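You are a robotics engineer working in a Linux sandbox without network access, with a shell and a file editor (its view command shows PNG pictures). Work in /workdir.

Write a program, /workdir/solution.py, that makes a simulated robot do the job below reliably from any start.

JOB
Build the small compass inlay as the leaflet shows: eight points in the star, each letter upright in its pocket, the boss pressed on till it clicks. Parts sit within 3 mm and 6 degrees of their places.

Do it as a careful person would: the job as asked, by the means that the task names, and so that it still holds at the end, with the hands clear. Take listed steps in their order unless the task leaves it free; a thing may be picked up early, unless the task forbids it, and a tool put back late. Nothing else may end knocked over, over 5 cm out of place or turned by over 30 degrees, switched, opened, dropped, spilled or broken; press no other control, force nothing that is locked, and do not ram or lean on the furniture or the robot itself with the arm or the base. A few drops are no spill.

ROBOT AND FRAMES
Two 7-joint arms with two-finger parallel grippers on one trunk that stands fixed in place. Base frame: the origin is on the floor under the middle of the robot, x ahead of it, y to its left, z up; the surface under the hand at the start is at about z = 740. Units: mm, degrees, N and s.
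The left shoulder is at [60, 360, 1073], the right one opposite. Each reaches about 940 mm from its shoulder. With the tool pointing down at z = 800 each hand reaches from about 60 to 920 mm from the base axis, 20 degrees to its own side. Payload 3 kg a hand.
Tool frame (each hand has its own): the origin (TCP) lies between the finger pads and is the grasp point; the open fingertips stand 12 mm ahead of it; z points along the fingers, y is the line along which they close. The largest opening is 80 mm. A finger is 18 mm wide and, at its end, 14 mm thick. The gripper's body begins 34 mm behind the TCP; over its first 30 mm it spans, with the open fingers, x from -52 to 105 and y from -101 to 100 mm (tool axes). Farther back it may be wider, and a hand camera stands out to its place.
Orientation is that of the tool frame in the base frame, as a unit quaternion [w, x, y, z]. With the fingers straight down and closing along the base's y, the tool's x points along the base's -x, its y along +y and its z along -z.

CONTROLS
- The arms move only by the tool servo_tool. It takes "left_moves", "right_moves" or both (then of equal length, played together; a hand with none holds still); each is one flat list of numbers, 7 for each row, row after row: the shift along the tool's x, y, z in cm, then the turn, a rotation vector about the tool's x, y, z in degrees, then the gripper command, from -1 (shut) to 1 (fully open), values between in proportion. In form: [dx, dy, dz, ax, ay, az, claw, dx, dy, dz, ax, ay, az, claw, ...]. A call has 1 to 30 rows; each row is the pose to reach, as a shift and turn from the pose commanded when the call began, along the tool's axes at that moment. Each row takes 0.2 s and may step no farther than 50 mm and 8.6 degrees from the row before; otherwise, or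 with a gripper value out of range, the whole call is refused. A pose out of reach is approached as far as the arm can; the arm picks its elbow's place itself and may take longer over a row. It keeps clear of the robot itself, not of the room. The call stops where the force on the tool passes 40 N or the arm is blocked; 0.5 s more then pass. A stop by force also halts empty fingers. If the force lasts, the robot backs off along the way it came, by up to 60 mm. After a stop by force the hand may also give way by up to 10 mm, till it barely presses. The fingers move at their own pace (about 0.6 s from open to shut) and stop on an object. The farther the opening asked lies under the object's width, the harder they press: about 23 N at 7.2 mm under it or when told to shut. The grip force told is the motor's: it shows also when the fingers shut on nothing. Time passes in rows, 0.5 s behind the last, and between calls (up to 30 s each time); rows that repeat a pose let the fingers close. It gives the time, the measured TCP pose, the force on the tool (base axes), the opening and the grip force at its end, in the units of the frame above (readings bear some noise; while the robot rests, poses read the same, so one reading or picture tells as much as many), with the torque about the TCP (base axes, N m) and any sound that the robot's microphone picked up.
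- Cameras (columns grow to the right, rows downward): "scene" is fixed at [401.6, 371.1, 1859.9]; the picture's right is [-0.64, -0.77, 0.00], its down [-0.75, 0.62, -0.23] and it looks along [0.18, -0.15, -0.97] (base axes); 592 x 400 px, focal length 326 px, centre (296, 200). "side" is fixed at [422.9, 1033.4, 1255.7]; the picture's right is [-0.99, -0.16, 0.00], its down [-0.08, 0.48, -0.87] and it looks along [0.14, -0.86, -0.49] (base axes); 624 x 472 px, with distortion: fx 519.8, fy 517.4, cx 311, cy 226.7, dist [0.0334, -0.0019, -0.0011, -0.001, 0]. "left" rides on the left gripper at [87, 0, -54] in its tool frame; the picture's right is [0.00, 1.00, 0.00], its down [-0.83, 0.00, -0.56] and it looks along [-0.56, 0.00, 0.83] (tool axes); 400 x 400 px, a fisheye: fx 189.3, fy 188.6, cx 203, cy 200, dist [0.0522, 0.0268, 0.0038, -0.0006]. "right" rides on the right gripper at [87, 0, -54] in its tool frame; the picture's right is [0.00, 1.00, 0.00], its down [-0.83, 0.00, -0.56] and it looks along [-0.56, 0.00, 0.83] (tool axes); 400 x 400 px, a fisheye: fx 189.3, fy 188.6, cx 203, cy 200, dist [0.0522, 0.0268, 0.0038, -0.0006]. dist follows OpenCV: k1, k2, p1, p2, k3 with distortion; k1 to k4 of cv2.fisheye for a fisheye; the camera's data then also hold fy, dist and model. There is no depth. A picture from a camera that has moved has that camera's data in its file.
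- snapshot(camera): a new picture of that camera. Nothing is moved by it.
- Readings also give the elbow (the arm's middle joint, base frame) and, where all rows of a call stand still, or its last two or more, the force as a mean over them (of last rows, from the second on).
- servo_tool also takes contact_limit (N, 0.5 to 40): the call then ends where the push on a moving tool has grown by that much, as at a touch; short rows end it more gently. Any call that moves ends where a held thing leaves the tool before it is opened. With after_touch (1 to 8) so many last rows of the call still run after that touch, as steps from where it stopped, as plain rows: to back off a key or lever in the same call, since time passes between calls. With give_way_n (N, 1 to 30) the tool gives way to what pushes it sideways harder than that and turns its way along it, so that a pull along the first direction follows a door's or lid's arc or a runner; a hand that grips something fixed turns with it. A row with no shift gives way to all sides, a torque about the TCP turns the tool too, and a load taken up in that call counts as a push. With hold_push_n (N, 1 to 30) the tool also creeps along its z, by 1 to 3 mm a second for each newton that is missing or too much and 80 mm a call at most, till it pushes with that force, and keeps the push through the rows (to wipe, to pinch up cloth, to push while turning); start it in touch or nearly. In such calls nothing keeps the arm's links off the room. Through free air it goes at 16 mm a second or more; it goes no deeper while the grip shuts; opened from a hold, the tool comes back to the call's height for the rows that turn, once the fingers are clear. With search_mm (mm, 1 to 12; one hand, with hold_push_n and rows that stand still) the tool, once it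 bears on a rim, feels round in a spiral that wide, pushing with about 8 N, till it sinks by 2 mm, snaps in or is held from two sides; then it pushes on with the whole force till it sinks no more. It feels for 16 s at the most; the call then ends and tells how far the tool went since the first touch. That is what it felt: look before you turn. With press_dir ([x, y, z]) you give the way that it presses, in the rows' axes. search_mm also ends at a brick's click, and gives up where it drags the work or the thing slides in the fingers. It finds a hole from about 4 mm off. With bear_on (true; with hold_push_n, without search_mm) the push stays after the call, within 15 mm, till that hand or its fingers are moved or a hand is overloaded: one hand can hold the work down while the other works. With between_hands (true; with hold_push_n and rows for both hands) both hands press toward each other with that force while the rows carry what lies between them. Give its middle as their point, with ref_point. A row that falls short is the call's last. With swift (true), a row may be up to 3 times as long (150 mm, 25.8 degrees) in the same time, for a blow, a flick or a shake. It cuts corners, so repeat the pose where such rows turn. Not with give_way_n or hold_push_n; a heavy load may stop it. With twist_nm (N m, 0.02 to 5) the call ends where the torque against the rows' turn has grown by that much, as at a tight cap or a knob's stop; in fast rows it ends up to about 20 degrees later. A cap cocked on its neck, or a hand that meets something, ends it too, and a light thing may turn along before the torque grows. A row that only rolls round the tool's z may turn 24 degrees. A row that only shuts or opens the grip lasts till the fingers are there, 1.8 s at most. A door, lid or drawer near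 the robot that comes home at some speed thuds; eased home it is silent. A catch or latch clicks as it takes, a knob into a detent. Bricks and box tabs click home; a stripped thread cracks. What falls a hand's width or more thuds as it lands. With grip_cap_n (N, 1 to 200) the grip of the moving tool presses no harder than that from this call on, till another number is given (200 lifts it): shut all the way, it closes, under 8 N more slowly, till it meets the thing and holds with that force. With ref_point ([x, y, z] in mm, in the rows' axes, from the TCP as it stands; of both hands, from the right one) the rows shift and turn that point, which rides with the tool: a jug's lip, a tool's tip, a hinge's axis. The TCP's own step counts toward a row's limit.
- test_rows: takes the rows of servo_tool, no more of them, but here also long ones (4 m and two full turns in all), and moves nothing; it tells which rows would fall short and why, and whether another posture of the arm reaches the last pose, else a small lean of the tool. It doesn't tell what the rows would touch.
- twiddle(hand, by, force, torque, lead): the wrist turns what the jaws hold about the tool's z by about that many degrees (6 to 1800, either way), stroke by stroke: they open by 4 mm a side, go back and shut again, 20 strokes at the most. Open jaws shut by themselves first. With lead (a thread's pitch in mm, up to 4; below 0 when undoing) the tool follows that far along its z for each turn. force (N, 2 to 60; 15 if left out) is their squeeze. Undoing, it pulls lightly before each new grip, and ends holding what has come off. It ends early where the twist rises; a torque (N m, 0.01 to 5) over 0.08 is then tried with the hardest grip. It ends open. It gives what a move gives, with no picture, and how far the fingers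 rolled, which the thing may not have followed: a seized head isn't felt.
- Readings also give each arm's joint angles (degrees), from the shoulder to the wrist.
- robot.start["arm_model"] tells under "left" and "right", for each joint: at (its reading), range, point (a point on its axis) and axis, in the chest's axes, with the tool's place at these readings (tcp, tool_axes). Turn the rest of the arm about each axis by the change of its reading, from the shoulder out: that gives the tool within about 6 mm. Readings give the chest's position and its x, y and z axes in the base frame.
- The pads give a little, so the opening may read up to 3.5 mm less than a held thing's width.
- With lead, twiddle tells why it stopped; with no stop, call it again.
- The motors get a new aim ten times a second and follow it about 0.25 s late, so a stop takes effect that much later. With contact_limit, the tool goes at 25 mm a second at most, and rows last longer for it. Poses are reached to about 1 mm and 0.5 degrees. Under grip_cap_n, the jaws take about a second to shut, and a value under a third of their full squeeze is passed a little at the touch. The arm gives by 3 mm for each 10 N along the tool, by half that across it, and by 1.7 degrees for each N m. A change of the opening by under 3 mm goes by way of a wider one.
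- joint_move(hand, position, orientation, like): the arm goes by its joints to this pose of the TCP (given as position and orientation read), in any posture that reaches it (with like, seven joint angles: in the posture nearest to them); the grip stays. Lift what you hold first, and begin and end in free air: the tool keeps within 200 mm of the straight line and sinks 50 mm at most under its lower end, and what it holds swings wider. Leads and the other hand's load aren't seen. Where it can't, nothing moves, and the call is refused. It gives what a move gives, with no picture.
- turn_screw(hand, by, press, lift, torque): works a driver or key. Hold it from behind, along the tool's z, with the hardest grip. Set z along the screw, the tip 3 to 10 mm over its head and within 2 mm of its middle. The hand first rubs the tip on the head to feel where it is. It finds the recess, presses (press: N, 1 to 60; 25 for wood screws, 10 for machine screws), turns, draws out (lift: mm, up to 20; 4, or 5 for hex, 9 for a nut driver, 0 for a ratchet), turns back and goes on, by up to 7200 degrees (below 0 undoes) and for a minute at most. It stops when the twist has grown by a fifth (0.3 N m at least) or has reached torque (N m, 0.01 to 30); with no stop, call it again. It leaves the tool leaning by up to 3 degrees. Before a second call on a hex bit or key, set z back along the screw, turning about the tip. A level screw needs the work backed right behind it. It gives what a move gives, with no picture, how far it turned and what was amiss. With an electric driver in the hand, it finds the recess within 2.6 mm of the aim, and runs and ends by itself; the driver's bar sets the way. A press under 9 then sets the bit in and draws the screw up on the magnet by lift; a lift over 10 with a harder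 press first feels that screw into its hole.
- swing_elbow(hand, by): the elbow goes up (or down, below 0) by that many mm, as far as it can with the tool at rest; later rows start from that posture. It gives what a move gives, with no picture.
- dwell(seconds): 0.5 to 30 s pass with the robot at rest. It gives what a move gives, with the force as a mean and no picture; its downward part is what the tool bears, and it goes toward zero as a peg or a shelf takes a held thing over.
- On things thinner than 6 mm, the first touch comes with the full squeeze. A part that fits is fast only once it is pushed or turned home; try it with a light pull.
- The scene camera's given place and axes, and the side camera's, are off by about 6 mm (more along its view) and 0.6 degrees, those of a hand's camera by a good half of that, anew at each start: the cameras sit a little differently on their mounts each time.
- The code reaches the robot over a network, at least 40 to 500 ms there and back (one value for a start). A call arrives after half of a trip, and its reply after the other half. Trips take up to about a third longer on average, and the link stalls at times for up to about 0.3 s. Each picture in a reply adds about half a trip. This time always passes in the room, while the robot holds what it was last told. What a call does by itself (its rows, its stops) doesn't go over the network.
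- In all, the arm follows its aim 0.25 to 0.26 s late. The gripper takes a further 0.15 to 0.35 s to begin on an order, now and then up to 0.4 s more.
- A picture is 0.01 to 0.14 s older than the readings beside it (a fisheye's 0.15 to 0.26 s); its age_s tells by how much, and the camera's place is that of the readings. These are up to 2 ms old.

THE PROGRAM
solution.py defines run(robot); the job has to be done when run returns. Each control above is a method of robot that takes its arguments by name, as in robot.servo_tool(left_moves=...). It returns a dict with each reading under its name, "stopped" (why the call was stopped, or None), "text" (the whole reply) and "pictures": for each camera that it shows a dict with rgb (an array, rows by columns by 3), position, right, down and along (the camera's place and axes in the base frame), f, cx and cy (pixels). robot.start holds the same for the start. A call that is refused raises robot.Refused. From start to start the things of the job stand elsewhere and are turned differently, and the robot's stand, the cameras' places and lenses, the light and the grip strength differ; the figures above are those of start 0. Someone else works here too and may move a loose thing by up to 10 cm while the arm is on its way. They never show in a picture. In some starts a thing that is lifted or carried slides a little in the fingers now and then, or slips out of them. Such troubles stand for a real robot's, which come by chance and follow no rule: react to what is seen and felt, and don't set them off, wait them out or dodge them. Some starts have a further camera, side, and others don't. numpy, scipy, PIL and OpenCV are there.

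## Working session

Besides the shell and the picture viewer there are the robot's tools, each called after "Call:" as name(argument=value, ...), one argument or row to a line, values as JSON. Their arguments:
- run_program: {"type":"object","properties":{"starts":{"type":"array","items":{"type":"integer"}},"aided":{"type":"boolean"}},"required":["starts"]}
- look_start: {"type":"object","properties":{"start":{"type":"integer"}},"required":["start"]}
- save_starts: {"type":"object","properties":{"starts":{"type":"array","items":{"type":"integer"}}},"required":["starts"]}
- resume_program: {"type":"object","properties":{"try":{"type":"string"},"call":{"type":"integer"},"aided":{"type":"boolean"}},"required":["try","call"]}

Start 0 reads:
clock: 0.0
left_position: [485.4, 294.7, 1044.5]
left_orientation: [0.0, 0.0, 1.0, 0.0]
left_force: [-0.6, -0.1, 0.4]
left_torque: [-0.02, -0.03, 0.0]
left_width: 80.1
left_finger_force: 0.0
left_joint angles: [3.6, -18.5, 5.0, 142.6, 1.9, 55.8, 7.2]
left_elbow: [35.2, 355.6, 1398.3]
right_position: [520.6, -136.9, 1003.5]
right_orientation: [0.0, 0.0, 1.0, 0.0]
right_force: [-1.4, -0.2, 0.6]
right_torque: [-0.02, -0.06, 0.02]
right_width: 79.9
right_finger_force: 0.0
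right_joint angles: [17.9, -1.4, 7.9, 130.8, 0.2, 50.5, 25.7]
right_elbow: [127.5, -325.3, 1394.1]
chest position: [0.0, 0.1, 1073.0]
chest axes: [[1.0, 0.0, 0.0], [0.0, 1.0, 0.0], [0.0, 0.0, 1.0]]
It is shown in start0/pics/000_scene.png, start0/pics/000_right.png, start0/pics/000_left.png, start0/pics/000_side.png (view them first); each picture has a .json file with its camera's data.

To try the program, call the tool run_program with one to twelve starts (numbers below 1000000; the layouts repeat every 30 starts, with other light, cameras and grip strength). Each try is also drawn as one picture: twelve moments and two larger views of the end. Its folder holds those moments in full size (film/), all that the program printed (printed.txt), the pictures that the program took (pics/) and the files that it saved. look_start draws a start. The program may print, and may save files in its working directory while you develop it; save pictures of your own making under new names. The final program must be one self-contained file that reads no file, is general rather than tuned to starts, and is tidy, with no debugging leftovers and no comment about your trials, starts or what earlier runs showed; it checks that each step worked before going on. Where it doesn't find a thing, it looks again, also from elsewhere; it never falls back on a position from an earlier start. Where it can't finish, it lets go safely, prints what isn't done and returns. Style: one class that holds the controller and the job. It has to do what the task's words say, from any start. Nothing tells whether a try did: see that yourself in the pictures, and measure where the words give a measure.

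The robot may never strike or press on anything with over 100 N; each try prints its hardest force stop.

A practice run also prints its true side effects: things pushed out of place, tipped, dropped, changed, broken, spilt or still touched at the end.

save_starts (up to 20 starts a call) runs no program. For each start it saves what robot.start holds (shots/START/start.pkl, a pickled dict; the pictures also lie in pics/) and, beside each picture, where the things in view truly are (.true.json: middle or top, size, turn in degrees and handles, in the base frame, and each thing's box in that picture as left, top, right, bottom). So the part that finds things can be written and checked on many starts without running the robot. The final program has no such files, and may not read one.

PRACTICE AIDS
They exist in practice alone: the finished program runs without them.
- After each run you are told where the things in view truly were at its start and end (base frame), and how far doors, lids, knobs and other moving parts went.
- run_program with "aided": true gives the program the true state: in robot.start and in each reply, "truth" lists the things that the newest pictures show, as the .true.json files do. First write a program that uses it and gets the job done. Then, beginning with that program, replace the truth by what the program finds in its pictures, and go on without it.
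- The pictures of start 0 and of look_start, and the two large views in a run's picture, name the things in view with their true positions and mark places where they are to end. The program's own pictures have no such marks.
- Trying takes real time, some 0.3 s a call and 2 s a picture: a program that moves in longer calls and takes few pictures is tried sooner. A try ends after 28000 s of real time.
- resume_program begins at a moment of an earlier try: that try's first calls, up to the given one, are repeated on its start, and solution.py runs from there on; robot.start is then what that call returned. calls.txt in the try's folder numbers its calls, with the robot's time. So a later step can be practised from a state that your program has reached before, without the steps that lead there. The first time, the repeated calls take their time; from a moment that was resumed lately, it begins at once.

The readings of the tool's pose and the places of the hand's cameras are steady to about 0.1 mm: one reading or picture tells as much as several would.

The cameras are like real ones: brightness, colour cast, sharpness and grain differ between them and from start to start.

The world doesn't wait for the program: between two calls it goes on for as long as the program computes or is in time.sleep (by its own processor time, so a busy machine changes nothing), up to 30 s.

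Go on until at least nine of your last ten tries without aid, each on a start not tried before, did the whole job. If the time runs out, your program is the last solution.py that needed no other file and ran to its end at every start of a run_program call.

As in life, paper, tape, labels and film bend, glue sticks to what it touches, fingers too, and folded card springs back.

```bash
cd /workdir; ls -laR . | head -50; for f in start0/pics/*.json; do echo $f; cat $f; echo; done; nproc; free -g; python3 -c "import cv2, scipy, numpy; print(cv2.__version__, scipy.__version__, numpy.__version__)"; pip list 2>/dev/null
```

```text
.:
total 16
drwxr-xr-x  4 agent agent 4096 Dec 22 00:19 .
drwxr-xr-x 22 root  root  4096 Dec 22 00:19 ..
drwxr-xr-x  2 agent agent 4096 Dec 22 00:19 pics
drwxr-xr-x  3 agent agent 4096 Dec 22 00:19 start0

./pics:
total 8
drwxr-xr-x 2 agent agent 4096 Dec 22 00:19 .
drwxr-xr-x 4 agent agent 4096 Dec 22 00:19 ..

./start0:
total 12
drwxr-xr-x 3 agent agent 4096 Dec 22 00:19 .
drwxr-xr-x 4 agent agent 4096 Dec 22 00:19 ..
drwxr-xr-x 2 agent agent 4096 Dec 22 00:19 pics

./start0/pics:
total 1172
drwxr-xr-x 2 agent agent   4096 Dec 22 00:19 .
drwxr-xr-x 3 agent agent   4096 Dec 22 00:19 ..
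-rw-r--r-- 1 agent agent    271 Jan  1  1970 000_left.json
-rw-r--r-- 1 agent agent 208821 Jan  1  1970 000_left.png
-rw-r--r-- 1 agent agent    272 Jan  1  1970 000_right.json
-rw-r--r-- 1 agent agent 214109 Jan  1  1970 000_right.png
-rw-r--r-- 1 agent agent    195 Jan  1  1970 000_scene.json
-rw-r--r-- 1 agent agent 356347 Jan  1  1970 000_scene.png
-rw-r--r-- 1 agent agent    276 Jan  1  1970 000_side.json
-rw-r--r-- 1 agent agent 392893 Jan  1  1970 000_side.png
start0/pics/000_left.json
{"position": [397.9, 294.4, 1097.5], "right": [0.0017, 1.0, -0.0003], "down": [0.8276, -0.0012, 0.5612], "along": [0.5612, -0.0012, -0.8276], "f": 189.3, "cx": 203.0, "cy": 200.0, "fy": 188.6, "dist": [0.0522, 0.0268, 0.0038, -0.0006], "model": "fisheye", "age_s": 0.248}
start0/pics/000_right.json
{"position": [433.7, -136.8, 1057.6], "right": [0.0015, 1.0, -0.0002], "down": [0.8276, -0.0011, 0.5613], "along": [0.5613, -0.0011, -0.8276], "f": 189.3, "cx": 203.0, "cy": 200.0, "fy": 188.6, "dist": [0.0522, 0.0268, 0.0038, -0.0006], "model": "fisheye", "age_s": 0.173}
start0/pics/000_scene.json
{"position": [401.6, 371.1, 1859.9], "right": [-0.6378, -0.7702, 0.0], "down": [-0.7487, 0.62, -0.2345], "along": [0.1806, -0.1496, -0.9721], "f": 326.3, "cx": 296.0, "cy": 200.0, "age_s": 0.069}
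start0/pics/000_side.json
{"position": [422.9, 1033.4, 1255.7], "right": [-0.9877, -0.1562, 0.0], "down": [-0.0765, 0.4836, -0.872], "along": [0.1362, -0.8613, -0.4896], "f": 519.8, "cx": 311.0, "cy": 226.7, "fy": 517.4, "dist": [0.0334, -0.0019, -0.0011, -0.001, 0], "model": "radial", "age_s": 0.071}
2
               total        used        free      shared  buff/cache   available
Mem:               3           0           3           0           0           3
Swap:              0           0           0
4.12.0 1.16.1 2.3.5
```

View /workdir/start0/pics/000_scene.png

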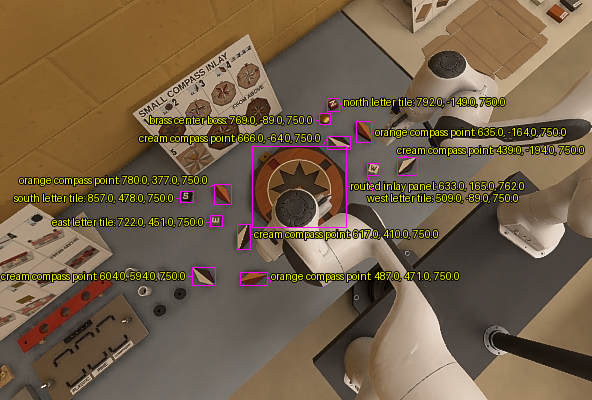

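View /workdir/start0/pics/000_right.png

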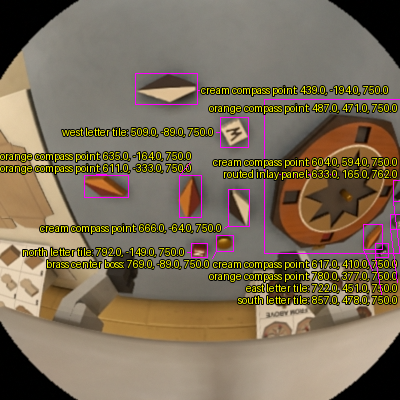

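View /workdir/start0/pics/000_left.png

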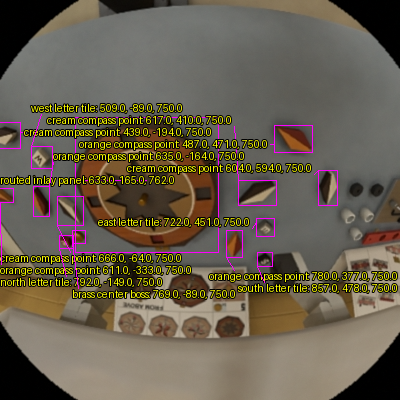

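View /workdir/start0/pics/000_side.png

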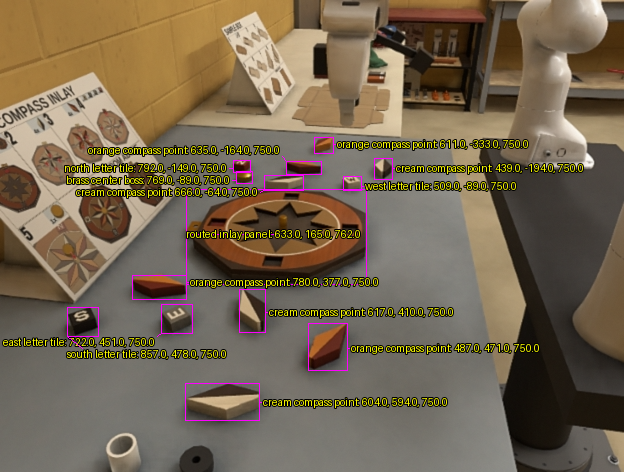

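Call:
save_starts(
  starts=[0,1,2,3,4,5,6,7,8,9,10,11,12,13,14,15,16,17,18,19],
)

```text
shots/0: start.pkl, pics/000_scene.true.json, pics/000_right.true.json, pics/000_left.true.json, pics/000_side.true.json
shots/1: start.pkl, pics/000_scene.true.json, pics/000_right.true.json, pics/000_left.true.json, pics/000_side.true.json
shots/2: start.pkl, pics/000_scene.true.json, pics/000_right.true.json, pics/000_left.true.json, pics/000_side.true.json
shots/3: start.pkl, pics/000_scene.true.json, pics/000_right.true.json, pics/000_left.true.json, pics/000_side.true.json
shots/4: start.pkl, pics/000_scene.true.json, pics/000_right.true.json, pics/000_left.true.json, pics/000_side.true.json
shots/5: start.pkl, pics/000_scene.true.json, pics/000_right.true.json, pics/000_left.true.json, pics/000_side.true.json
shots/6: start.pkl, pics/000_scene.true.json, pics/000_right.true.json, pics/000_left.true.json, pics/000_side.true.json
shots/7: start.pkl, pics/000_scene.true.json, pics/000_right.true.json, pics/000_left.true.json, pics/000_side.true.json
shots/8: start.pkl, pics/000_scene.true.json, pics/000_right.true.json, pics/000_left.true.json, pics/000_side.true.json
shots/9: start.pkl, pics/000_scene.true.json, pics/000_right.true.json, pics/000_left.true.json, pics/000_side.true.json
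shots/10: start.pkl, pics/000_scene.true.json, pics/000_right.true.json, pics/000_left.true.json, pics/000_side.true.json
shots/11: start.pkl, pics/000_scene.true.json, pics/000_right.true.json, pics/000_left.true.json, pics/000_side.true.json
shots/12: start.pkl, pics/000_scene.true.json, pics/000_right.true.json, pics/000_left.true.json, pics/000_side.true.json
shots/13: start.pkl, pics/000_scene.true.json, pics/000_right.true.json, pics/000_left.true.json, pics/000_side.true.json
shots/14: start.pkl, pics/000_scene.true.json, pics/000_right.true.json, pics/000_left.true.json, pics/000_side.true.json
shots/15: start.pkl, pics/000_scene.true.json, pics/000_right.true.json, pics/000_left.true.json, pics/000_side.true.json
shots/16: start.pkl, pics/000_scene.true.json, pics/000_right.true.json, pics/000_left.true.json, pics/000_side.true.json
shots/17: start.pkl, pics/000_scene.true.json, pics/000_right.true.json, pics/000_left.true.json, pics/000_side.true.json
shots/18: start.pkl, pics/000_scene.true.json, pics/000_right.true.json, pics/000_left.true.json, pics/000_side.true.json
shots/19: start.pkl, pics/000_scene.true.json, pics/000_right.true.json, pics/000_left.true.json, pics/000_side.true.json
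```

Call:
look_start(
  start=1,
)

```text
clock: 0.0
left_position: [617.2, 228.8, 1035.1]
left_orientation: [0.0, 0.0, 1.0, 0.0]
left_force: [0.3, 0.4, 0.3]
left_torque: [0.01, 0.01, -0.02]
left_width: 79.9
left_finger_force: 0.0
left_joint angles: [8.0, 6.3, 5.4, 116.2, -0.7, 57.6, 13.8]
left_elbow: [172.6, 334.7, 1377.0]
right_position: [565.6, -312.7, 1000.7]
right_orientation: [0.0, 0.0, 1.0, 0.0]
right_force: [-0.8, -0.7, 0.5]
right_torque: [0.0, 0.02, -0.01]
right_width: 79.9
right_finger_force: 0.0
right_joint angles: [4.2, -1.8, 1.1, 131.8, 0.0, 50.0, 5.3]
right_elbow: [131.9, -350.6, 1393.2]
chest position: [0.1, 0.0, 1073.0]
chest axes: [[1.0, 0.0004, 0.0], [-0.0004, 1.0, 0.0], [0.0, 0.0, 1.0]]
pictures: runs/002_start1/pics/000_scene.png, runs/002_start1/pics/000_right.png, runs/002_start1/pics/000_left.png, runs/002_start1/pics/000_side.png
```

Call:
save_starts(
  starts=[20,21,22,23,24,25,26,27,28,29],
)

```text
shots/20: start.pkl, pics/000_scene.true.json, pics/000_right.true.json, pics/000_left.true.json, pics/000_side.true.json
shots/21: start.pkl, pics/000_scene.true.json, pics/000_right.true.json, pics/000_left.true.json, pics/000_side.true.json
shots/22: start.pkl, pics/000_scene.true.json, pics/000_right.true.json, pics/000_left.true.json, pics/000_side.true.json
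shots/23: start.pkl, pics/000_scene.true.json, pics/000_right.true.json, pics/000_left.true.json, pics/000_side.true.json
shots/24: start.pkl, pics/000_scene.true.json, pics/000_right.true.json, pics/000_left.true.json, pics/000_side.true.json
shots/25: start.pkl, pics/000_scene.true.json, pics/000_right.true.json, pics/000_left.true.json, pics/000_side.true.json
shots/26: start.pkl, pics/000_scene.true.json, pics/000_right.true.json, pics/000_left.true.json, pics/000_side.true.json
shots/27: start.pkl, pics/000_scene.true.json, pics/000_right.true.json, pics/000_left.true.json, pics/000_side.true.json
shots/28: start.pkl, pics/000_scene.true.json, pics/000_right.true.json, pics/000_left.true.json, pics/000_side.true.json
shots/29: start.pkl, pics/000_scene.true.json, pics/000_right.true.json, pics/000_left.true.json, pics/000_side.true.json
```

```bash
cd /workdir; ls shots/0 shots/0/pics; cat shots/0/pics/000_scene.true.json; echo; python3 -c "
import pickle
d=pickle.load(open('shots/0/start.pkl','rb'))
for k,v in d.items():
    if k=='pictures':
        for c,p in v.items(): print(c,{a:(b if a!='rgb' else b.shape) for a,b in p.items()})
    else: print(k,':',v)
"
```

```text
shots/0:
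pics
start.pkl

shots/0/pics:
000_left.json
000_left.png
000_left.true.json
000_right.json
000_right.png
000_right.true.json
000_scene.json
000_scene.png
000_scene.true.json
000_side.json
000_side.png
000_side.true.json
{"time_s": 0.0, "things": [{"name": "routed inlay panel", "centre": [633.0, 165.0, 762.0], "size": [320.0, 348.0, 44.0], "yaw": -86.0, "tilt": 0, "foot_top_z": [740.0, 784.0], "box": [252, 146, 346, 227]}, {"name": "cream compass point", "centre": [604.0, 594.0, 750.0], "size": [42.0, 89.0, 20.0], "yaw": -77.0, "tilt": 0, "foot_top_z": [740.0, 760.0], "box": [192, 267, 215, 285]}, {"name": "cream compass point", "centre": [439.0, -194.0, 750.0], "size": [42.0, 89.0, 20.0], "yaw": -179.0, "tilt": 0, "foot_top_z": [740.0, 760.0], "box": [397, 157, 417, 175]}, {"name": "cream compass point", "centre": [666.0, -64.0, 750.0], "size": [42.0, 89.0, 20.0], "yaw": -66.0, "tilt": 0, "foot_top_z": [740.0, 760.0], "box": [327, 136, 350, 149]}, {"name": "cream compass point", "centre": [617.0, 410.0, 750.0], "size": [42.0, 89.0, 20.0], "yaw": -147.0, "tilt": 0, "foot_top_z": [740.0, 760.0], "box": [237, 224, 250, 249]}, {"name": "orange compass point", "centre": [611.0, -333.0, 750.0], "size": [42.0, 89.0, 20.0], "yaw": -23.0, "tilt": 0, "foot_top_z": [740.0, 760.0]}, {"name": "orange compass point", "centre": [487.0, 471.0, 750.0], "size": [42.0, 89.0, 20.0], "yaw": 154.0, "tilt": 0, "foot_top_z": [740.0, 760.0], "box": [240, 272, 267, 285]}, {"name": "orange compass point", "centre": [635.0, -164.0, 750.0], "size": [42.0, 89.0, 20.0], "yaw": 82.0, "tilt": 0, "foot_top_z": [740.0, 760.0], "box": [356, 121, 371, 142]}, {"name": "orange compass point", "centre": [780.0, 377.0, 750.0], "size": [42.0, 89.0, 20.0], "yaw": 89.0, "tilt": 0, "foot_top_z": [740.0, 760.0], "box":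 [214, 184, 231, 204]}, {"name": "north letter tile", "centre": [792.0, -149.0, 750.0], "size": [32.0, 32.0, 20.0], "yaw": 168.0, "tilt": 0, "foot_top_z": [740.0, 760.0], "box": [327, 98, 339, 111]}, {"name": "east letter tile", "centre": [722.0, 451.0, 750.0], "size": [32.0, 32.0, 20.0], "yaw": -42.0, "tilt": 0, "foot_top_z": [740.0, 760.0], "box": [210, 215, 222, 226]}, {"name": "south letter tile", "centre": [857.0, 478.0, 750.0], "size": [32.0, 32.0, 20.0], "yaw": -137.0, "tilt": 0, "foot_top_z": [740.0, 760.0], "box": [180, 191, 193, 202]}, {"name": "west letter tile", "centre": [509.0, -89.0, 750.0], "size": [32.0, 32.0, 20.0], "yaw": -150.0, "tilt": 0, "foot_top_z": [740.0, 760.0], "box": [367, 163, 379, 175]}, {"name": "brass center boss", "centre": [769.0, -89.0, 750.0], "size": [38.0, 38.0, 20.0], "yaw": -168.0, "tilt": 0, "foot_top_z": [740.0, 759.0], "box": [319, 113, 330, 124]}]}
stopped : None
text : clock: 0.0
left_position: [485.4, 294.7, 1044.5]
left_orientation: [0.0, 0.0, 1.0, 0.0]
left_force: [-0.6, -0.1, 0.4]
left_torque: [-0.02, -0.03, 0.0]
left_width: 80.1
left_finger_force: 0.0
left_joint angles: [3.6, -18.5, 5.0, 142.6, 1.9, 55.8, 7.2]
left_elbow: [35.2, 355.6, 1398.3]
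right_position: [520.6, -136.9, 1003.5]
right_orientation: [0.0, 0.0, 1.0, 0.0]
right_force: [-1.4, -0.2, 0.6]
right_torque: [-0.02, -0.06, 0.02]
right_width: 79.9
right_finger_force: 0.0
right_joint angles: [17.9, -1.4, 7.9, 130.8, 0.2, 50.5, 25.7]
right_elbow: [127.5, -325.3, 1394.1]
chest position: [0.0, 0.1, 1073.0]
chest axes: [[1.0, 0.0, 0.0], [0.0, 1.0, 0.0], [0.0, 0.0, 1.0]]
clock : 0.0
left_position : [485.4, 294.7, 1044.5]
left_orientation : [0.0, 0.0, 1.0, 0.0]
left_force : [-0.6, -0.1, 0.4]
left_torque : [-0.02, -0.03, 0.0]
left_width : 80.1
left_finger_force : 0.0
left_joint angles : [3.6, -18.5, 5.0, 142.6, 1.9, 55.8, 7.2]
left_elbow : [35.2, 355.6, 1398.3]
right_position : [520.6, -136.9, 1003.5]
right_orientation : [0.0, 0.0, 1.0, 0.0]
right_force : [-1.4, -0.2, 0.6]
right_torque : [-0.02, -0.06, 0.02]
right_width : 79.9
right_finger_force : 0.0
right_joint angles : [17.9, -1.4, 7.9, 130.8, 0.2, 50.5, 25.7]
right_elbow : [127.5, -325.3, 1394.1]
chest position : [0.0, 0.1, 1073.0]
chest axes : [[1.0, 0.0, 0.0], [0.0, 1.0, 0.0], [0.0, 0.0, 1.0]]
scene {'position': array([ 401.6,  371.1, 1859.9]), 'right': array([-0.6378, -0.7702,  0.    ]), 'down': array([-0.7487,  0.62  , -0.2345]), 'along': array([ 0.1806, -0.1496, -0.9721]), 'f': 326.3, 'cx': 296.0, 'cy': 200.0, 'age_s': 0.069, 'rgb': (400, 592, 3)}
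right {'position': array([ 433.7, -136.8, 1057.6]), 'right': array([ 1.5e-03,  1.0e+00, -2.0e-04]), 'down': array([ 0.8276, -0.0011,  0.5613]), 'along': array([ 0.5613, -0.0011, -0.8276]), 'f': 189.3, 'cx': 203.0, 'cy': 200.0, 'fy': 188.6, 'dist': array([ 0.0522,  0.0268,  0.0038, -0.0006]), 'model': 'fisheye', 'age_s': 0.173, 'rgb': (400, 400, 3)}
left {'position': array([ 397.9,  294.4, 1097.5]), 'right': array([ 1.7e-03,  1.0e+00, -3.0e-04]), 'down': array([ 0.8276, -0.0012,  0.5612]), 'along': array([ 0.5612, -0.0012, -0.8276]), 'f': 189.3, 'cx': 203.0, 'cy': 200.0, 'fy': 188.6, 'dist': array([ 0.0522,  0.0268,  0.0038, -0.0006]), 'model': 'fisheye', 'age_s': 0.248, 'rgb': (400, 400, 3)}
side {'position': array([ 422.9, 1033.4, 1255.7]), 'right': array([-0.9877, -0.1562,  0.    ]), 'down': array([-0.0765,  0.4836, -0.872 ]), 'along': array([ 0.1362, -0.8613, -0.4896]), 'f': 519.8, 'cx': 311.0, 'cy': 226.7, 'fy': 517.4, 'dist': array([ 0.0334, -0.0019, -0.0011, -0.001 ,  0.    ]), 'model': 'radial', 'age_s': 0.071, 'rgb': (472, 624, 3)}
arm_model : {'left': {'at': [3.56, -18.51, 4.98, 142.61, 1.9, 55.84, 7.2], 'range': [[-164.0, 164.0], [-99.0, 99.0], [-164.0, 164.0], [6.0, 174.0], [-164.0, 164.0], [-33.0, 179.0], [-209.0, 119.0]], 'point': [[60.0, 360.0, 0.0], [60.0, 360.0, 0.0], [-40.1, 366.2, 299.7], [37.2, 354.2, 325.7], [398.1, 305.9, 178.4], [398.1, 305.9, 178.4], [485.4, 294.8, 71.4]], 'axis': [[0.0, 0.0, -1.0], [0.062, 0.9981, 0.0], [0.3169, -0.0197, -0.9483], [0.1439, 0.9892, 0.0275], [-0.821, 0.1038, 0.5613], [0.1254, 0.9921, 0.0], [-0.0001, 0.0, 1.0]], 'slides': [False, False, False, False, False, False, False], 'tcp': [485.4, 294.8, -28.6], 'tool_axes': [[-1.0, 0.0, -0.0001], [0.0, 1.0, 0.0], [0.0001, 0.0, -1.0]]}, 'right': {'at': [17.94, -1.37, 7.89, 130.84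, 0.24, 50.52, 25.67], 'range': [[-164.0, 164.0], [-99.0, 99.0], [-164.0, 164.0], [6.0, 174.0], [-164.0, 164.0], [-33.0, 179.0], [-209.0, 119.0]], 'point': [[60.0, -360.0, 0.0], [60.0, -360.0, 0.0], [52.8, -362.3, 315.9], [127.0, -326.4, 317.9], [441.3, -175.0, 137.4], [441.3, -175.0, 137.4], [520.6, -136.9, 30.4]], 'axis': [[0.0, 0.0, 1.0], [-0.308, 0.9514, 0.0], [-0.0228, -0.0074, 0.9997], [-0.4356, 0.9001, -0.0033], [0.6957, 0.3343, -0.6358], [-0.4332, 0.9013, 0.0], [0.0, 0.0, -1.0]], 'slides': [False, False, False, False, False, False, False], 'tcp': [520.6, -136.9, -69.6], 'tool_axes': [[-1.0, 0.0001, 0.0], [0.0001, 1.0, 0.0], [0.0, 0.0, -1.0]]}}
```

View /workdir/runs/002_start1/pics/000_scene.png

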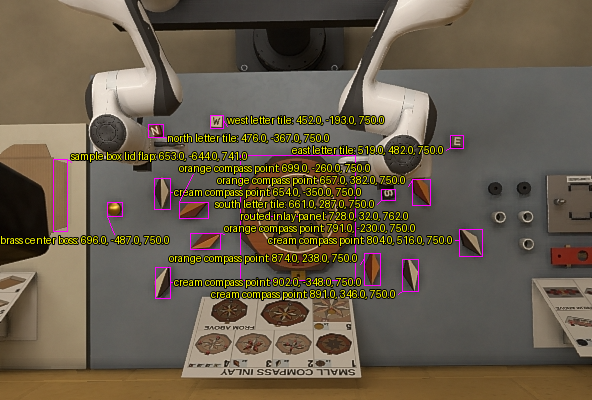

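```bash
cd /workdir; mkdir -p v; cat > sheet.py <<'E'
import pickle, numpy as np, cv2, json, glob
for cam,n,cols in [('scene',30,3),('side',30,3)]:
    ims=[]
    for s in range(n):
        d=pickle.load(open(f'shots/{s}/start.pkl','rb'))
        if cam not in d['pictures']: continue
        im=d['pictures'][cam]['rgb'][:,:,::-1].copy()
        c=np.zeros((480,640,3),np.uint8); h,w=im.shape[:2]
        print(cam,s,im.shape,d['pictures'][cam]['position'],d['pictures'][cam]['f'], d['pictures'][cam].get('model'))
        c[:min(h,480),:min(w,640)]=im[:480,:640]
        cv2.putText(c,str(s),(5,25),0,0.8,(0,255,0),2); ims.append(c)
    for k in range(0,len(ims),9):
        g=ims[k:k+9]; g+= [np.zeros_like(g[0])]*(9-len(g))
        cv2.imwrite(f'v/{cam}_{k//9}.png',np.vstack([np.hstack(g[i:i+3]) for i in (0,3,6)]))
for s in range(30):
    d=pickle.load(open(f'shots/{s}/start.pkl','rb'))
    T={}
    for f in glob.glob(f'shots/{s}/pics/*.true.json'):
        for t in json.load(open(f))['things']: T[(t['name'],tuple(t['centre']))]=t
    p=[t for t in T.values() if 'panel' in t['name']][0]
    parts=[t for t in T.values() if any(k in t['name'] for k in ('point','tile','boss'))]
    C=np.array([t['centre'] for t in parts])
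    print(s,p['centre'],p['yaw'],p['size'],len(parts),C.min(0),C.max(0),set(t['name'] for t in T.values() if t not in parts and t is not p), [ (d['pictures'][c]['rgb'].shape[:2], d['pictures'][c]['f'], d['pictures'][c].get('model')) for c in ('left','right')], d['left_position'], d['right_position'], d['chest position'])
E
python3 sheet.py
```

```text
scene 0 (400, 592, 3) [ 401.6  371.1 1859.9] 326.3 None
scene 1 (400, 592, 3) [ 730.4   50.7 2298.7] 549.5 None
scene 2 (400, 592, 3) [ 953.2   54.5 1815.1] 483.7 None
scene 3 (400, 592, 3) [ 388.   237.2 1781.9] 438.8 None
scene 4 (400, 592, 3) [ 780.3  320.4 1898.5] 426.8 None
scene 5 (400, 592, 3) [ 900.6   18.6 1890.8] 473.3 None
scene 6 (400, 592, 3) [ 819.8   43.  1912.5] 440.5 None
scene 7 (400, 592, 3) [ 448.2  221.  1923.4] 454.1 None
scene 8 (400, 592, 3) [ 231.1  345.9 2241.3] 438.6 None
scene 9 (400, 592, 3) [ 278.   307.5 2165.1] 502.5 None
scene 10 (400, 592, 3) [ 411.1  300.9 1819.5] 344.7 None
scene 11 (400, 592, 3) [ 187.6  320.3 2144.9] 549.5 None
scene 12 (400, 592, 3) [ 381.4 -293.2 1874.4] 393.2 None
scene 13 (400, 592, 3) [ 624.2  258.6 2272.9] 501.5 None
scene 14 (400, 592, 3) [ 839.8  155.4 2256.1] 549.5 None
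scene 15 (400, 592, 3) [ 270.2  306.2 1909.4] 341.5 None
scene 16 (400, 592, 3) [ 490.1  382.  1845. ] 341.3 None
scene 17 (400, 592, 3) [ 172.1  450.  2179.2] 512.6 None
scene 18 (400, 592, 3) [ 408.6   13.3 1948.8] 366.6 None
scene 19 (400, 592, 3) [ 397.1  167.2 1879.6] 546.1 None
scene 20 (400, 592, 3) [ 723.9  -17.3 1904.8] 455.2 None
scene 21 (400, 592, 3) [ 376.3  350.7 1846.5] 409.4 None
scene 22 (400, 592, 3) [ 447.4  460.7 1844.9] 365.1 None
scene 23 (400, 592, 3) [ 657.6  -29.8 2260.6] 530.7 None
scene 24 (400, 592, 3) [ 437.9  348.  1835.9] 410.0 None
scene 25 (400, 592, 3) [ 404.   117.9 1894.8] 482.2 None
scene 26 (400, 592, 3) [ 457.9  181.7 1962.8] 526.3 None
scene 27 (400, 592, 3) [ 967.5 -284.4 2174. ] 549.5 None
scene 28 (400, 592, 3) [ 376.9  262.3 1973. ] 356.2 None
scene 29 (400, 592, 3) [ 685.9  112.9 1904.3] 441.9 None
side 0 (472, 624, 3) [ 422.9 1033.4 1255.7] 519.8 radial
side 1 (472, 624, 3) [ 467.  1007.1 1204.3] 636.8 radial
side 2 (472, 624, 3) [ 211.6  899.  1128.7] 586.8 radial
side 3 (472, 624, 3) [ 208.7 -660.5 1110.6] 600.2 radial
side 4 (472, 624, 3) [ 366.8 1014.8 1229.4] 529.1 radial
side 5 (472, 624, 3) [ -37.  1103.5 1353.1] 655.2 radial
side 6 (472, 624, 3) [  87.7 -744.8 1167.9] 587.3 radial
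side 7 (472, 624, 3) [ 356.2 -816.7 1139.4] 577.9 radial
side 8 (472, 624, 3) [  112.  -1100.3  1458.4] 655.2 radial
side 9 (472, 624, 3) [ 255.5  881.8 1069.2] 635.0 radial
side 10 (472, 624, 3) [ 383.9  923.1 1141.5] 558.3 radial
side 11 (472, 624, 3) [ 150.7  825.5 1306.1] 594.2 radial
side 12 (472, 624, 3) [  147.1 -1222.1  1438.5] 655.2 radial
side 13 (472, 624, 3) [ 139.5  938.6 1110.6] 613.4 radial
side 14 (472, 624, 3) [  67.8 1287.3 1255.8] 655.2 radial
side 15 (472, 624, 3) [ 171.4 1362.  1438.4] 655.2 radial
side 16 (472, 624, 3) [ 276.2 -831.3 1130.7] 561.0 radial
side 17 (472, 624, 3) [ 289.7 1023.2 1151.3] 616.5 radial
side 18 (472, 624, 3) [ 170.7 -889.7 1199.7] 533.0 radial
side 19 (472, 624, 3) [ 237.8 1245.8 1306.5] 655.2 radial
side 20 (472, 624, 3) [ 278.1 1225.  1204.2] 655.2 radial
side 21 (472, 624, 3) [  14.3 -756.1 1247.8] 501.3 radial
side 22 (472, 624, 3) [ 122.9  940.2 1266.9] 548.4 radial
side 23 (472, 624, 3) [ 236.5 -883.1 1192.7] 522.7 radial
side 24 (472, 624, 3) [-114.2 1119.8 1120.9] 655.2 radial
side 25 (472, 624, 3) [  43.8 1133.2 1404.8] 655.2 radial
side 26 (472, 624, 3) [  90.6  907.8 1271.8] 498.6 radial
side 27 (472, 624, 3) [ 106.6  843.8 1228.1] 516.1 radial
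side 28 (472, 624, 3) [ -41.7 1002.7 1171.4] 588.8 radial
side 29 (472, 624, 3) [ 255.7  908.5 1151.2] 628.0 radial
0 [633.0, 165.0, 762.0] -86.0 [320.0, 348.0, 44.0] 13 [ 439. -333.  750.] [857. 594. 750.] set() [((400, 400), 189.3, 'fisheye'), ((400, 400), 189.3, 'fisheye')] [485.4, 294.7, 1044.5] [520.6, -136.9, 1003.5] [0.0, 0.1, 1073.0]
1 [728.0, 32.0, 762.0] -90.0 [320.0, 348.0, 44.0] 13 [ 452. -487.  750.] [902. 516. 750.] {'sample box lid flap'} [((400, 400), 189.3, 'fisheye'), ((400, 400), 189.3, 'fisheye')] [617.2, 228.8, 1035.1] [565.6, -312.7, 1000.7] [0.1, 0.0, 1073.0]
2 [697.0, -15.0, 762.0] -90.0 [320.0, 348.0, 44.0] 13 [ 388. -388.  750.] [853. 457. 750.] set() [((400, 400), 189.3, 'fisheye'), ((400, 400), 189.3, 'fisheye')] [655.2, 182.4, 1091.5] [500.8, -287.8, 1019.4] [-0.2, 0.1, 1073.0]
3 [726.0, 110.0, 762.0] -89.0 [320.0, 348.0, 44.0] 13 [ 522. -282.  750.] [942. 506. 750.] set() [((400, 400), 189.3, 'fisheye'), ((400, 400), 189.3, 'fisheye')] [548.8, 208.1, 1028.0] [585.6, -226.5, 1065.7] [0.1, -0.0, 1073.1]
4 [727.0, 178.0, 762.0] -87.0 [320.0, 348.0, 44.0] 13 [ 493. -308.  750.] [890. 589. 750.] {'sample box lid flap'} [((400, 400), 189.3, 'fisheye'), ((400, 400), 189.3, 'fisheye')] [594.7, 367.6, 1091.9] [645.6, -181.3, 992.0] [0.0, -0.2, 1073.0]
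5 [674.0, 32.0, 762.0] -93.0 [320.0, 348.0, 44.0] 13 [ 457. -479.  750.] [915. 477. 750.] {'leaflet'} [((400, 400), 189.3, 'fisheye'), ((400, 400), 189.3, 'fisheye')] [671.8, 194.8, 1021.3] [483.4, -294.2, 1051.8] [0.2, -0.1, 1072.8]
6 [716.0, 117.0, 762.0] -92.0 [320.0, 348.0, 44.0] 13 [ 441. -286.  750.] [906. 490. 750.] set() [((400, 400), 189.3, 'fisheye'), ((400, 400), 189.3, 'fisheye')] [620.5, 271.2, 1085.7] [571.6, -194.6, 1043.4] [0.1, -0.1, 1072.8]
7 [747.0, 135.0, 762.0] -90.0 [320.0, 348.0, 44.0] 13 [ 514. -303.  750.] [918. 581. 750.] set() [((400, 400), 189.3, 'fisheye'), ((400, 400), 189.3, 'fisheye')] [494.3, 267.4, 1036.3] [613.4, -146.8, 1075.4] [0.2, 0.0, 1073.1]
8 [697.0, 135.0, 762.0] -90.0 [320.0, 348.0, 44.0] 13 [ 417. -382.  750.] [779. 572. 750.] set() [((400, 400), 189.3, 'fisheye'), ((400, 400), 189.3, 'fisheye')] [587.0, 314.5, 1054.8] [595.2, -169.5, 1048.7] [-0.1, 0.1, 1072.9]
9 [697.0, 35.0, 762.0] -90.0 [320.0, 348.0, 44.0] 13 [ 477. -459.  750.] [833. 456. 750.] {'sample box lid flap'} [((400, 400), 189.3, 'fisheye'), ((400, 400), 189.3, 'fisheye')] [470.2, 213.5, 1031.0] [589.1, -324.2, 1049.1] [-0.0, -0.0, 1072.9]
10 [693.0, 84.0, 762.0] -86.0 [320.0, 348.0, 44.0] 13 [ 412. -407.  750.] [912. 447. 750.] {'sample box lid flap'} [((400, 400), 189.3, 'fisheye'), ((400, 400), 189.3, 'fisheye')] [496.4, 201.6, 1040.6] [512.8, -317.6, 992.8] [0.0, 0.2, 1073.0]
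11 [747.0, 35.0, 762.0] -90.0 [320.0, 348.0, 44.0] 13 [ 493. -363.  750.] [884. 514. 750.] set() [((400, 400), 189.3, 'fisheye'), ((400, 400), 189.3, 'fisheye')] [534.7, 216.2, 1070.9] [586.4, -328.8, 1076.9] [0.0, 0.1, 1073.1]
12 [698.0, -6.0, 762.0] -90.0 [320.0, 348.0, 44.0] 13 [ 448. -490.  750.] [889. 397. 750.] set() [((400, 400), 189.3, 'fisheye'), ((400, 400), 189.3, 'fisheye')] [524.8, 170.5, 1070.7] [487.4, -215.4, 1053.0] [-0.1, 0.1, 1073.0]
13 [702.0, 139.0, 762.0] -90.0 [320.0, 348.0, 44.0] 13 [ 417. -380.  750.] [851. 533. 750.] set() [((400, 400), 189.3, 'fisheye'), ((400, 400), 189.3, 'fisheye')] [550.1, 296.1, 987.0] [602.9, -217.0, 1090.7] [0.0, 0.1, 1073.1]
14 [697.0, 85.0, 762.0] -90.0 [320.0, 348.0, 44.0] 13 [ 392. -393.  750.] [892. 467. 750.] set() [((400, 400), 189.3, 'fisheye'), ((400, 400), 189.3, 'fisheye')] [615.0, 254.3, 1093.0] [580.4, -235.5, 1027.4] [-0.2, -0.2, 1072.9]
15 [681.0, 144.0, 762.0] -94.0 [320.0, 348.0, 44.0] 13 [ 412. -365.  750.] [896. 597. 750.] set() [((400, 400), 189.3, 'fisheye'), ((400, 400), 189.3, 'fisheye')] [469.4, 264.4, 997.9] [634.4, -234.3, 1073.5] [-0.0, -0.1, 1073.1]
16 [747.0, 70.0, 762.0] -89.0 [320.0, 348.0, 44.0] 13 [ 510. -381.  750.] [917. 468. 750.] {'sample box lid flap'} [((400, 400), 189.3, 'fisheye'), ((400, 400), 189.3, 'fisheye')] [587.5, 169.8, 1013.5] [617.9, -256.0, 996.4] [0.0, -0.0, 1073.1]
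17 [683.0, 60.0, 762.0] -92.0 [320.0, 348.0, 44.0] 13 [ 480. -400.  750.] [890. 566. 750.] {'sample box lid flap'} [((400, 400), 189.3, 'fisheye'), ((400, 400), 189.3, 'fisheye')] [594.0, 183.6, 1066.4] [538.2, -302.1, 1043.8] [-0.1, -0.2, 1073.0]
18 [703.0, 54.0, 762.0] -90.0 [320.0, 348.0, 44.0] 13 [ 430. -385.  750.] [893. 419. 750.] set() [((400, 400), 189.3, 'fisheye'), ((400, 400), 189.3, 'fisheye')] [612.4, 270.8, 1080.2] [480.4, -225.4, 1033.2] [0.0, 0.0, 1073.1]
19 [601.0, 42.0, 762.0] -3.0 [320.0, 348.0, 44.0] 13 [ 491. -433.  750.] [915. 485. 750.] {'leaflet', 'sample box lid flap'} [((400, 400), 189.3, 'fisheye'), ((400, 400), 189.3, 'fisheye')] [617.7, 185.9, 1009.3] [569.5, -310.6, 989.7] [-0.2, 0.1, 1073.2]
20 [683.0, -19.0, 762.0] -94.0 [320.0, 348.0, 44.0] 13 [ 457. -512.  750.] [826. 442. 750.] {'leaflet'} [((400, 400), 189.3, 'fisheye'), ((400, 400), 189.3, 'fisheye')] [633.4, 125.1, 1028.9] [565.6, -359.9, 1070.2] [-0.1, -0.0, 1072.9]
21 [733.0, 39.0, 762.0] -92.0 [320.0, 348.0, 44.0] 13 [ 469. -429.  750.] [911. 446. 750.] {'leaflet'} [((400, 400), 189.3, 'fisheye'), ((400, 400), 189.3, 'fisheye')] [680.6, 140.3, 1031.6] [467.9, -235.1, 1026.7] [-0.1, 0.1, 1072.9]
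22 [679.0, 164.0, 762.0] -92.0 [320.0, 348.0, 44.0] 13 [ 466. -258.  750.] [910. 611. 750.] set() [((400, 400), 189.3, 'fisheye'), ((400, 400), 189.3, 'fisheye')] [474.2, 206.2, 1050.2] [540.1, -175.1, 1016.9] [0.1, -0.1, 1072.8]
23 [697.0, 35.0, 762.0] -90.0 [320.0, 348.0, 44.0] 13 [ 410. -374.  750.] [820. 425. 750.] {'white stain well', 'black clamp knob'} [((400, 400), 189.3, 'fisheye'), ((400, 400), 189.3, 'fisheye')] [642.7, 246.0, 1033.6] [590.9, -226.2, 1066.3] [0.0, 0.1, 1072.9]
24 [687.0, 44.0, 762.0] -90.0 [320.0, 348.0, 44.0] 13 [ 537. -401.  750.] [932. 492. 750.] {'leaflet', 'sample box lid flap'} [((400, 400), 189.3, 'fisheye'), ((400, 400), 189.3, 'fisheye')] [670.8, 193.5, 1012.3] [582.7, -376.8, 1085.1] [-0.2, 0.1, 1073.1]
25 [630.0, 43.0, 762.0] -90.0 [320.0, 348.0, 44.0] 13 [ 420. -464.  750.] [847. 526. 750.] set() [((400, 400), 189.3, 'fisheye'), ((400, 400), 189.3, 'fisheye')] [515.5, 144.0, 1009.2] [471.2, -304.4, 1009.9] [0.0, -0.0, 1073.0]
26 [639.0, 94.0, 762.0] -92.0 [320.0, 348.0, 44.0] 13 [ 514. -428.  750.] [905. 557. 750.] {'sample box lid flap'} [((400, 400), 189.3, 'fisheye'), ((400, 400), 189.3, 'fisheye')] [641.2, 168.6, 1071.3] [560.5, -255.7, 993.5] [-0.0, -0.1, 1073.0]
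27 [697.0, 35.0, 762.0] -90.0 [320.0, 348.0, 44.0] 13 [ 408. -453.  750.] [812. 441. 750.] {'sample box lid flap'} [((400, 400), 189.3, 'fisheye'), ((400, 400), 189.3, 'fisheye')] [659.4, 189.5, 1085.4] [522.4, -336.3, 1003.8] [-0.0, -0.0, 1073.0]
28 [695.0, 116.0, 762.0] -88.0 [320.0, 348.0, 44.0] 13 [ 368. -357.  750.] [911. 619. 750.] {'sample box lid flap'} [((400, 400), 189.3, 'fisheye'), ((400, 400), 189.3, 'fisheye')] [497.6, 241.2, 1004.5] [527.4, -219.5, 1032.6] [0.1, 0.1, 1073.0]
29 [671.0, 7.0, 762.0] -94.0 [320.0, 348.0, 44.0] 13 [ 508. -423.  750.] [874. 514. 750.] set() [((400, 400), 189.3, 'fisheye'), ((400, 400), 189.3, 'fisheye')] [553.8, 202.0, 1008.5] [557.3, -276.1, 1086.0] [0.1, -0.1, 1073.1]
```

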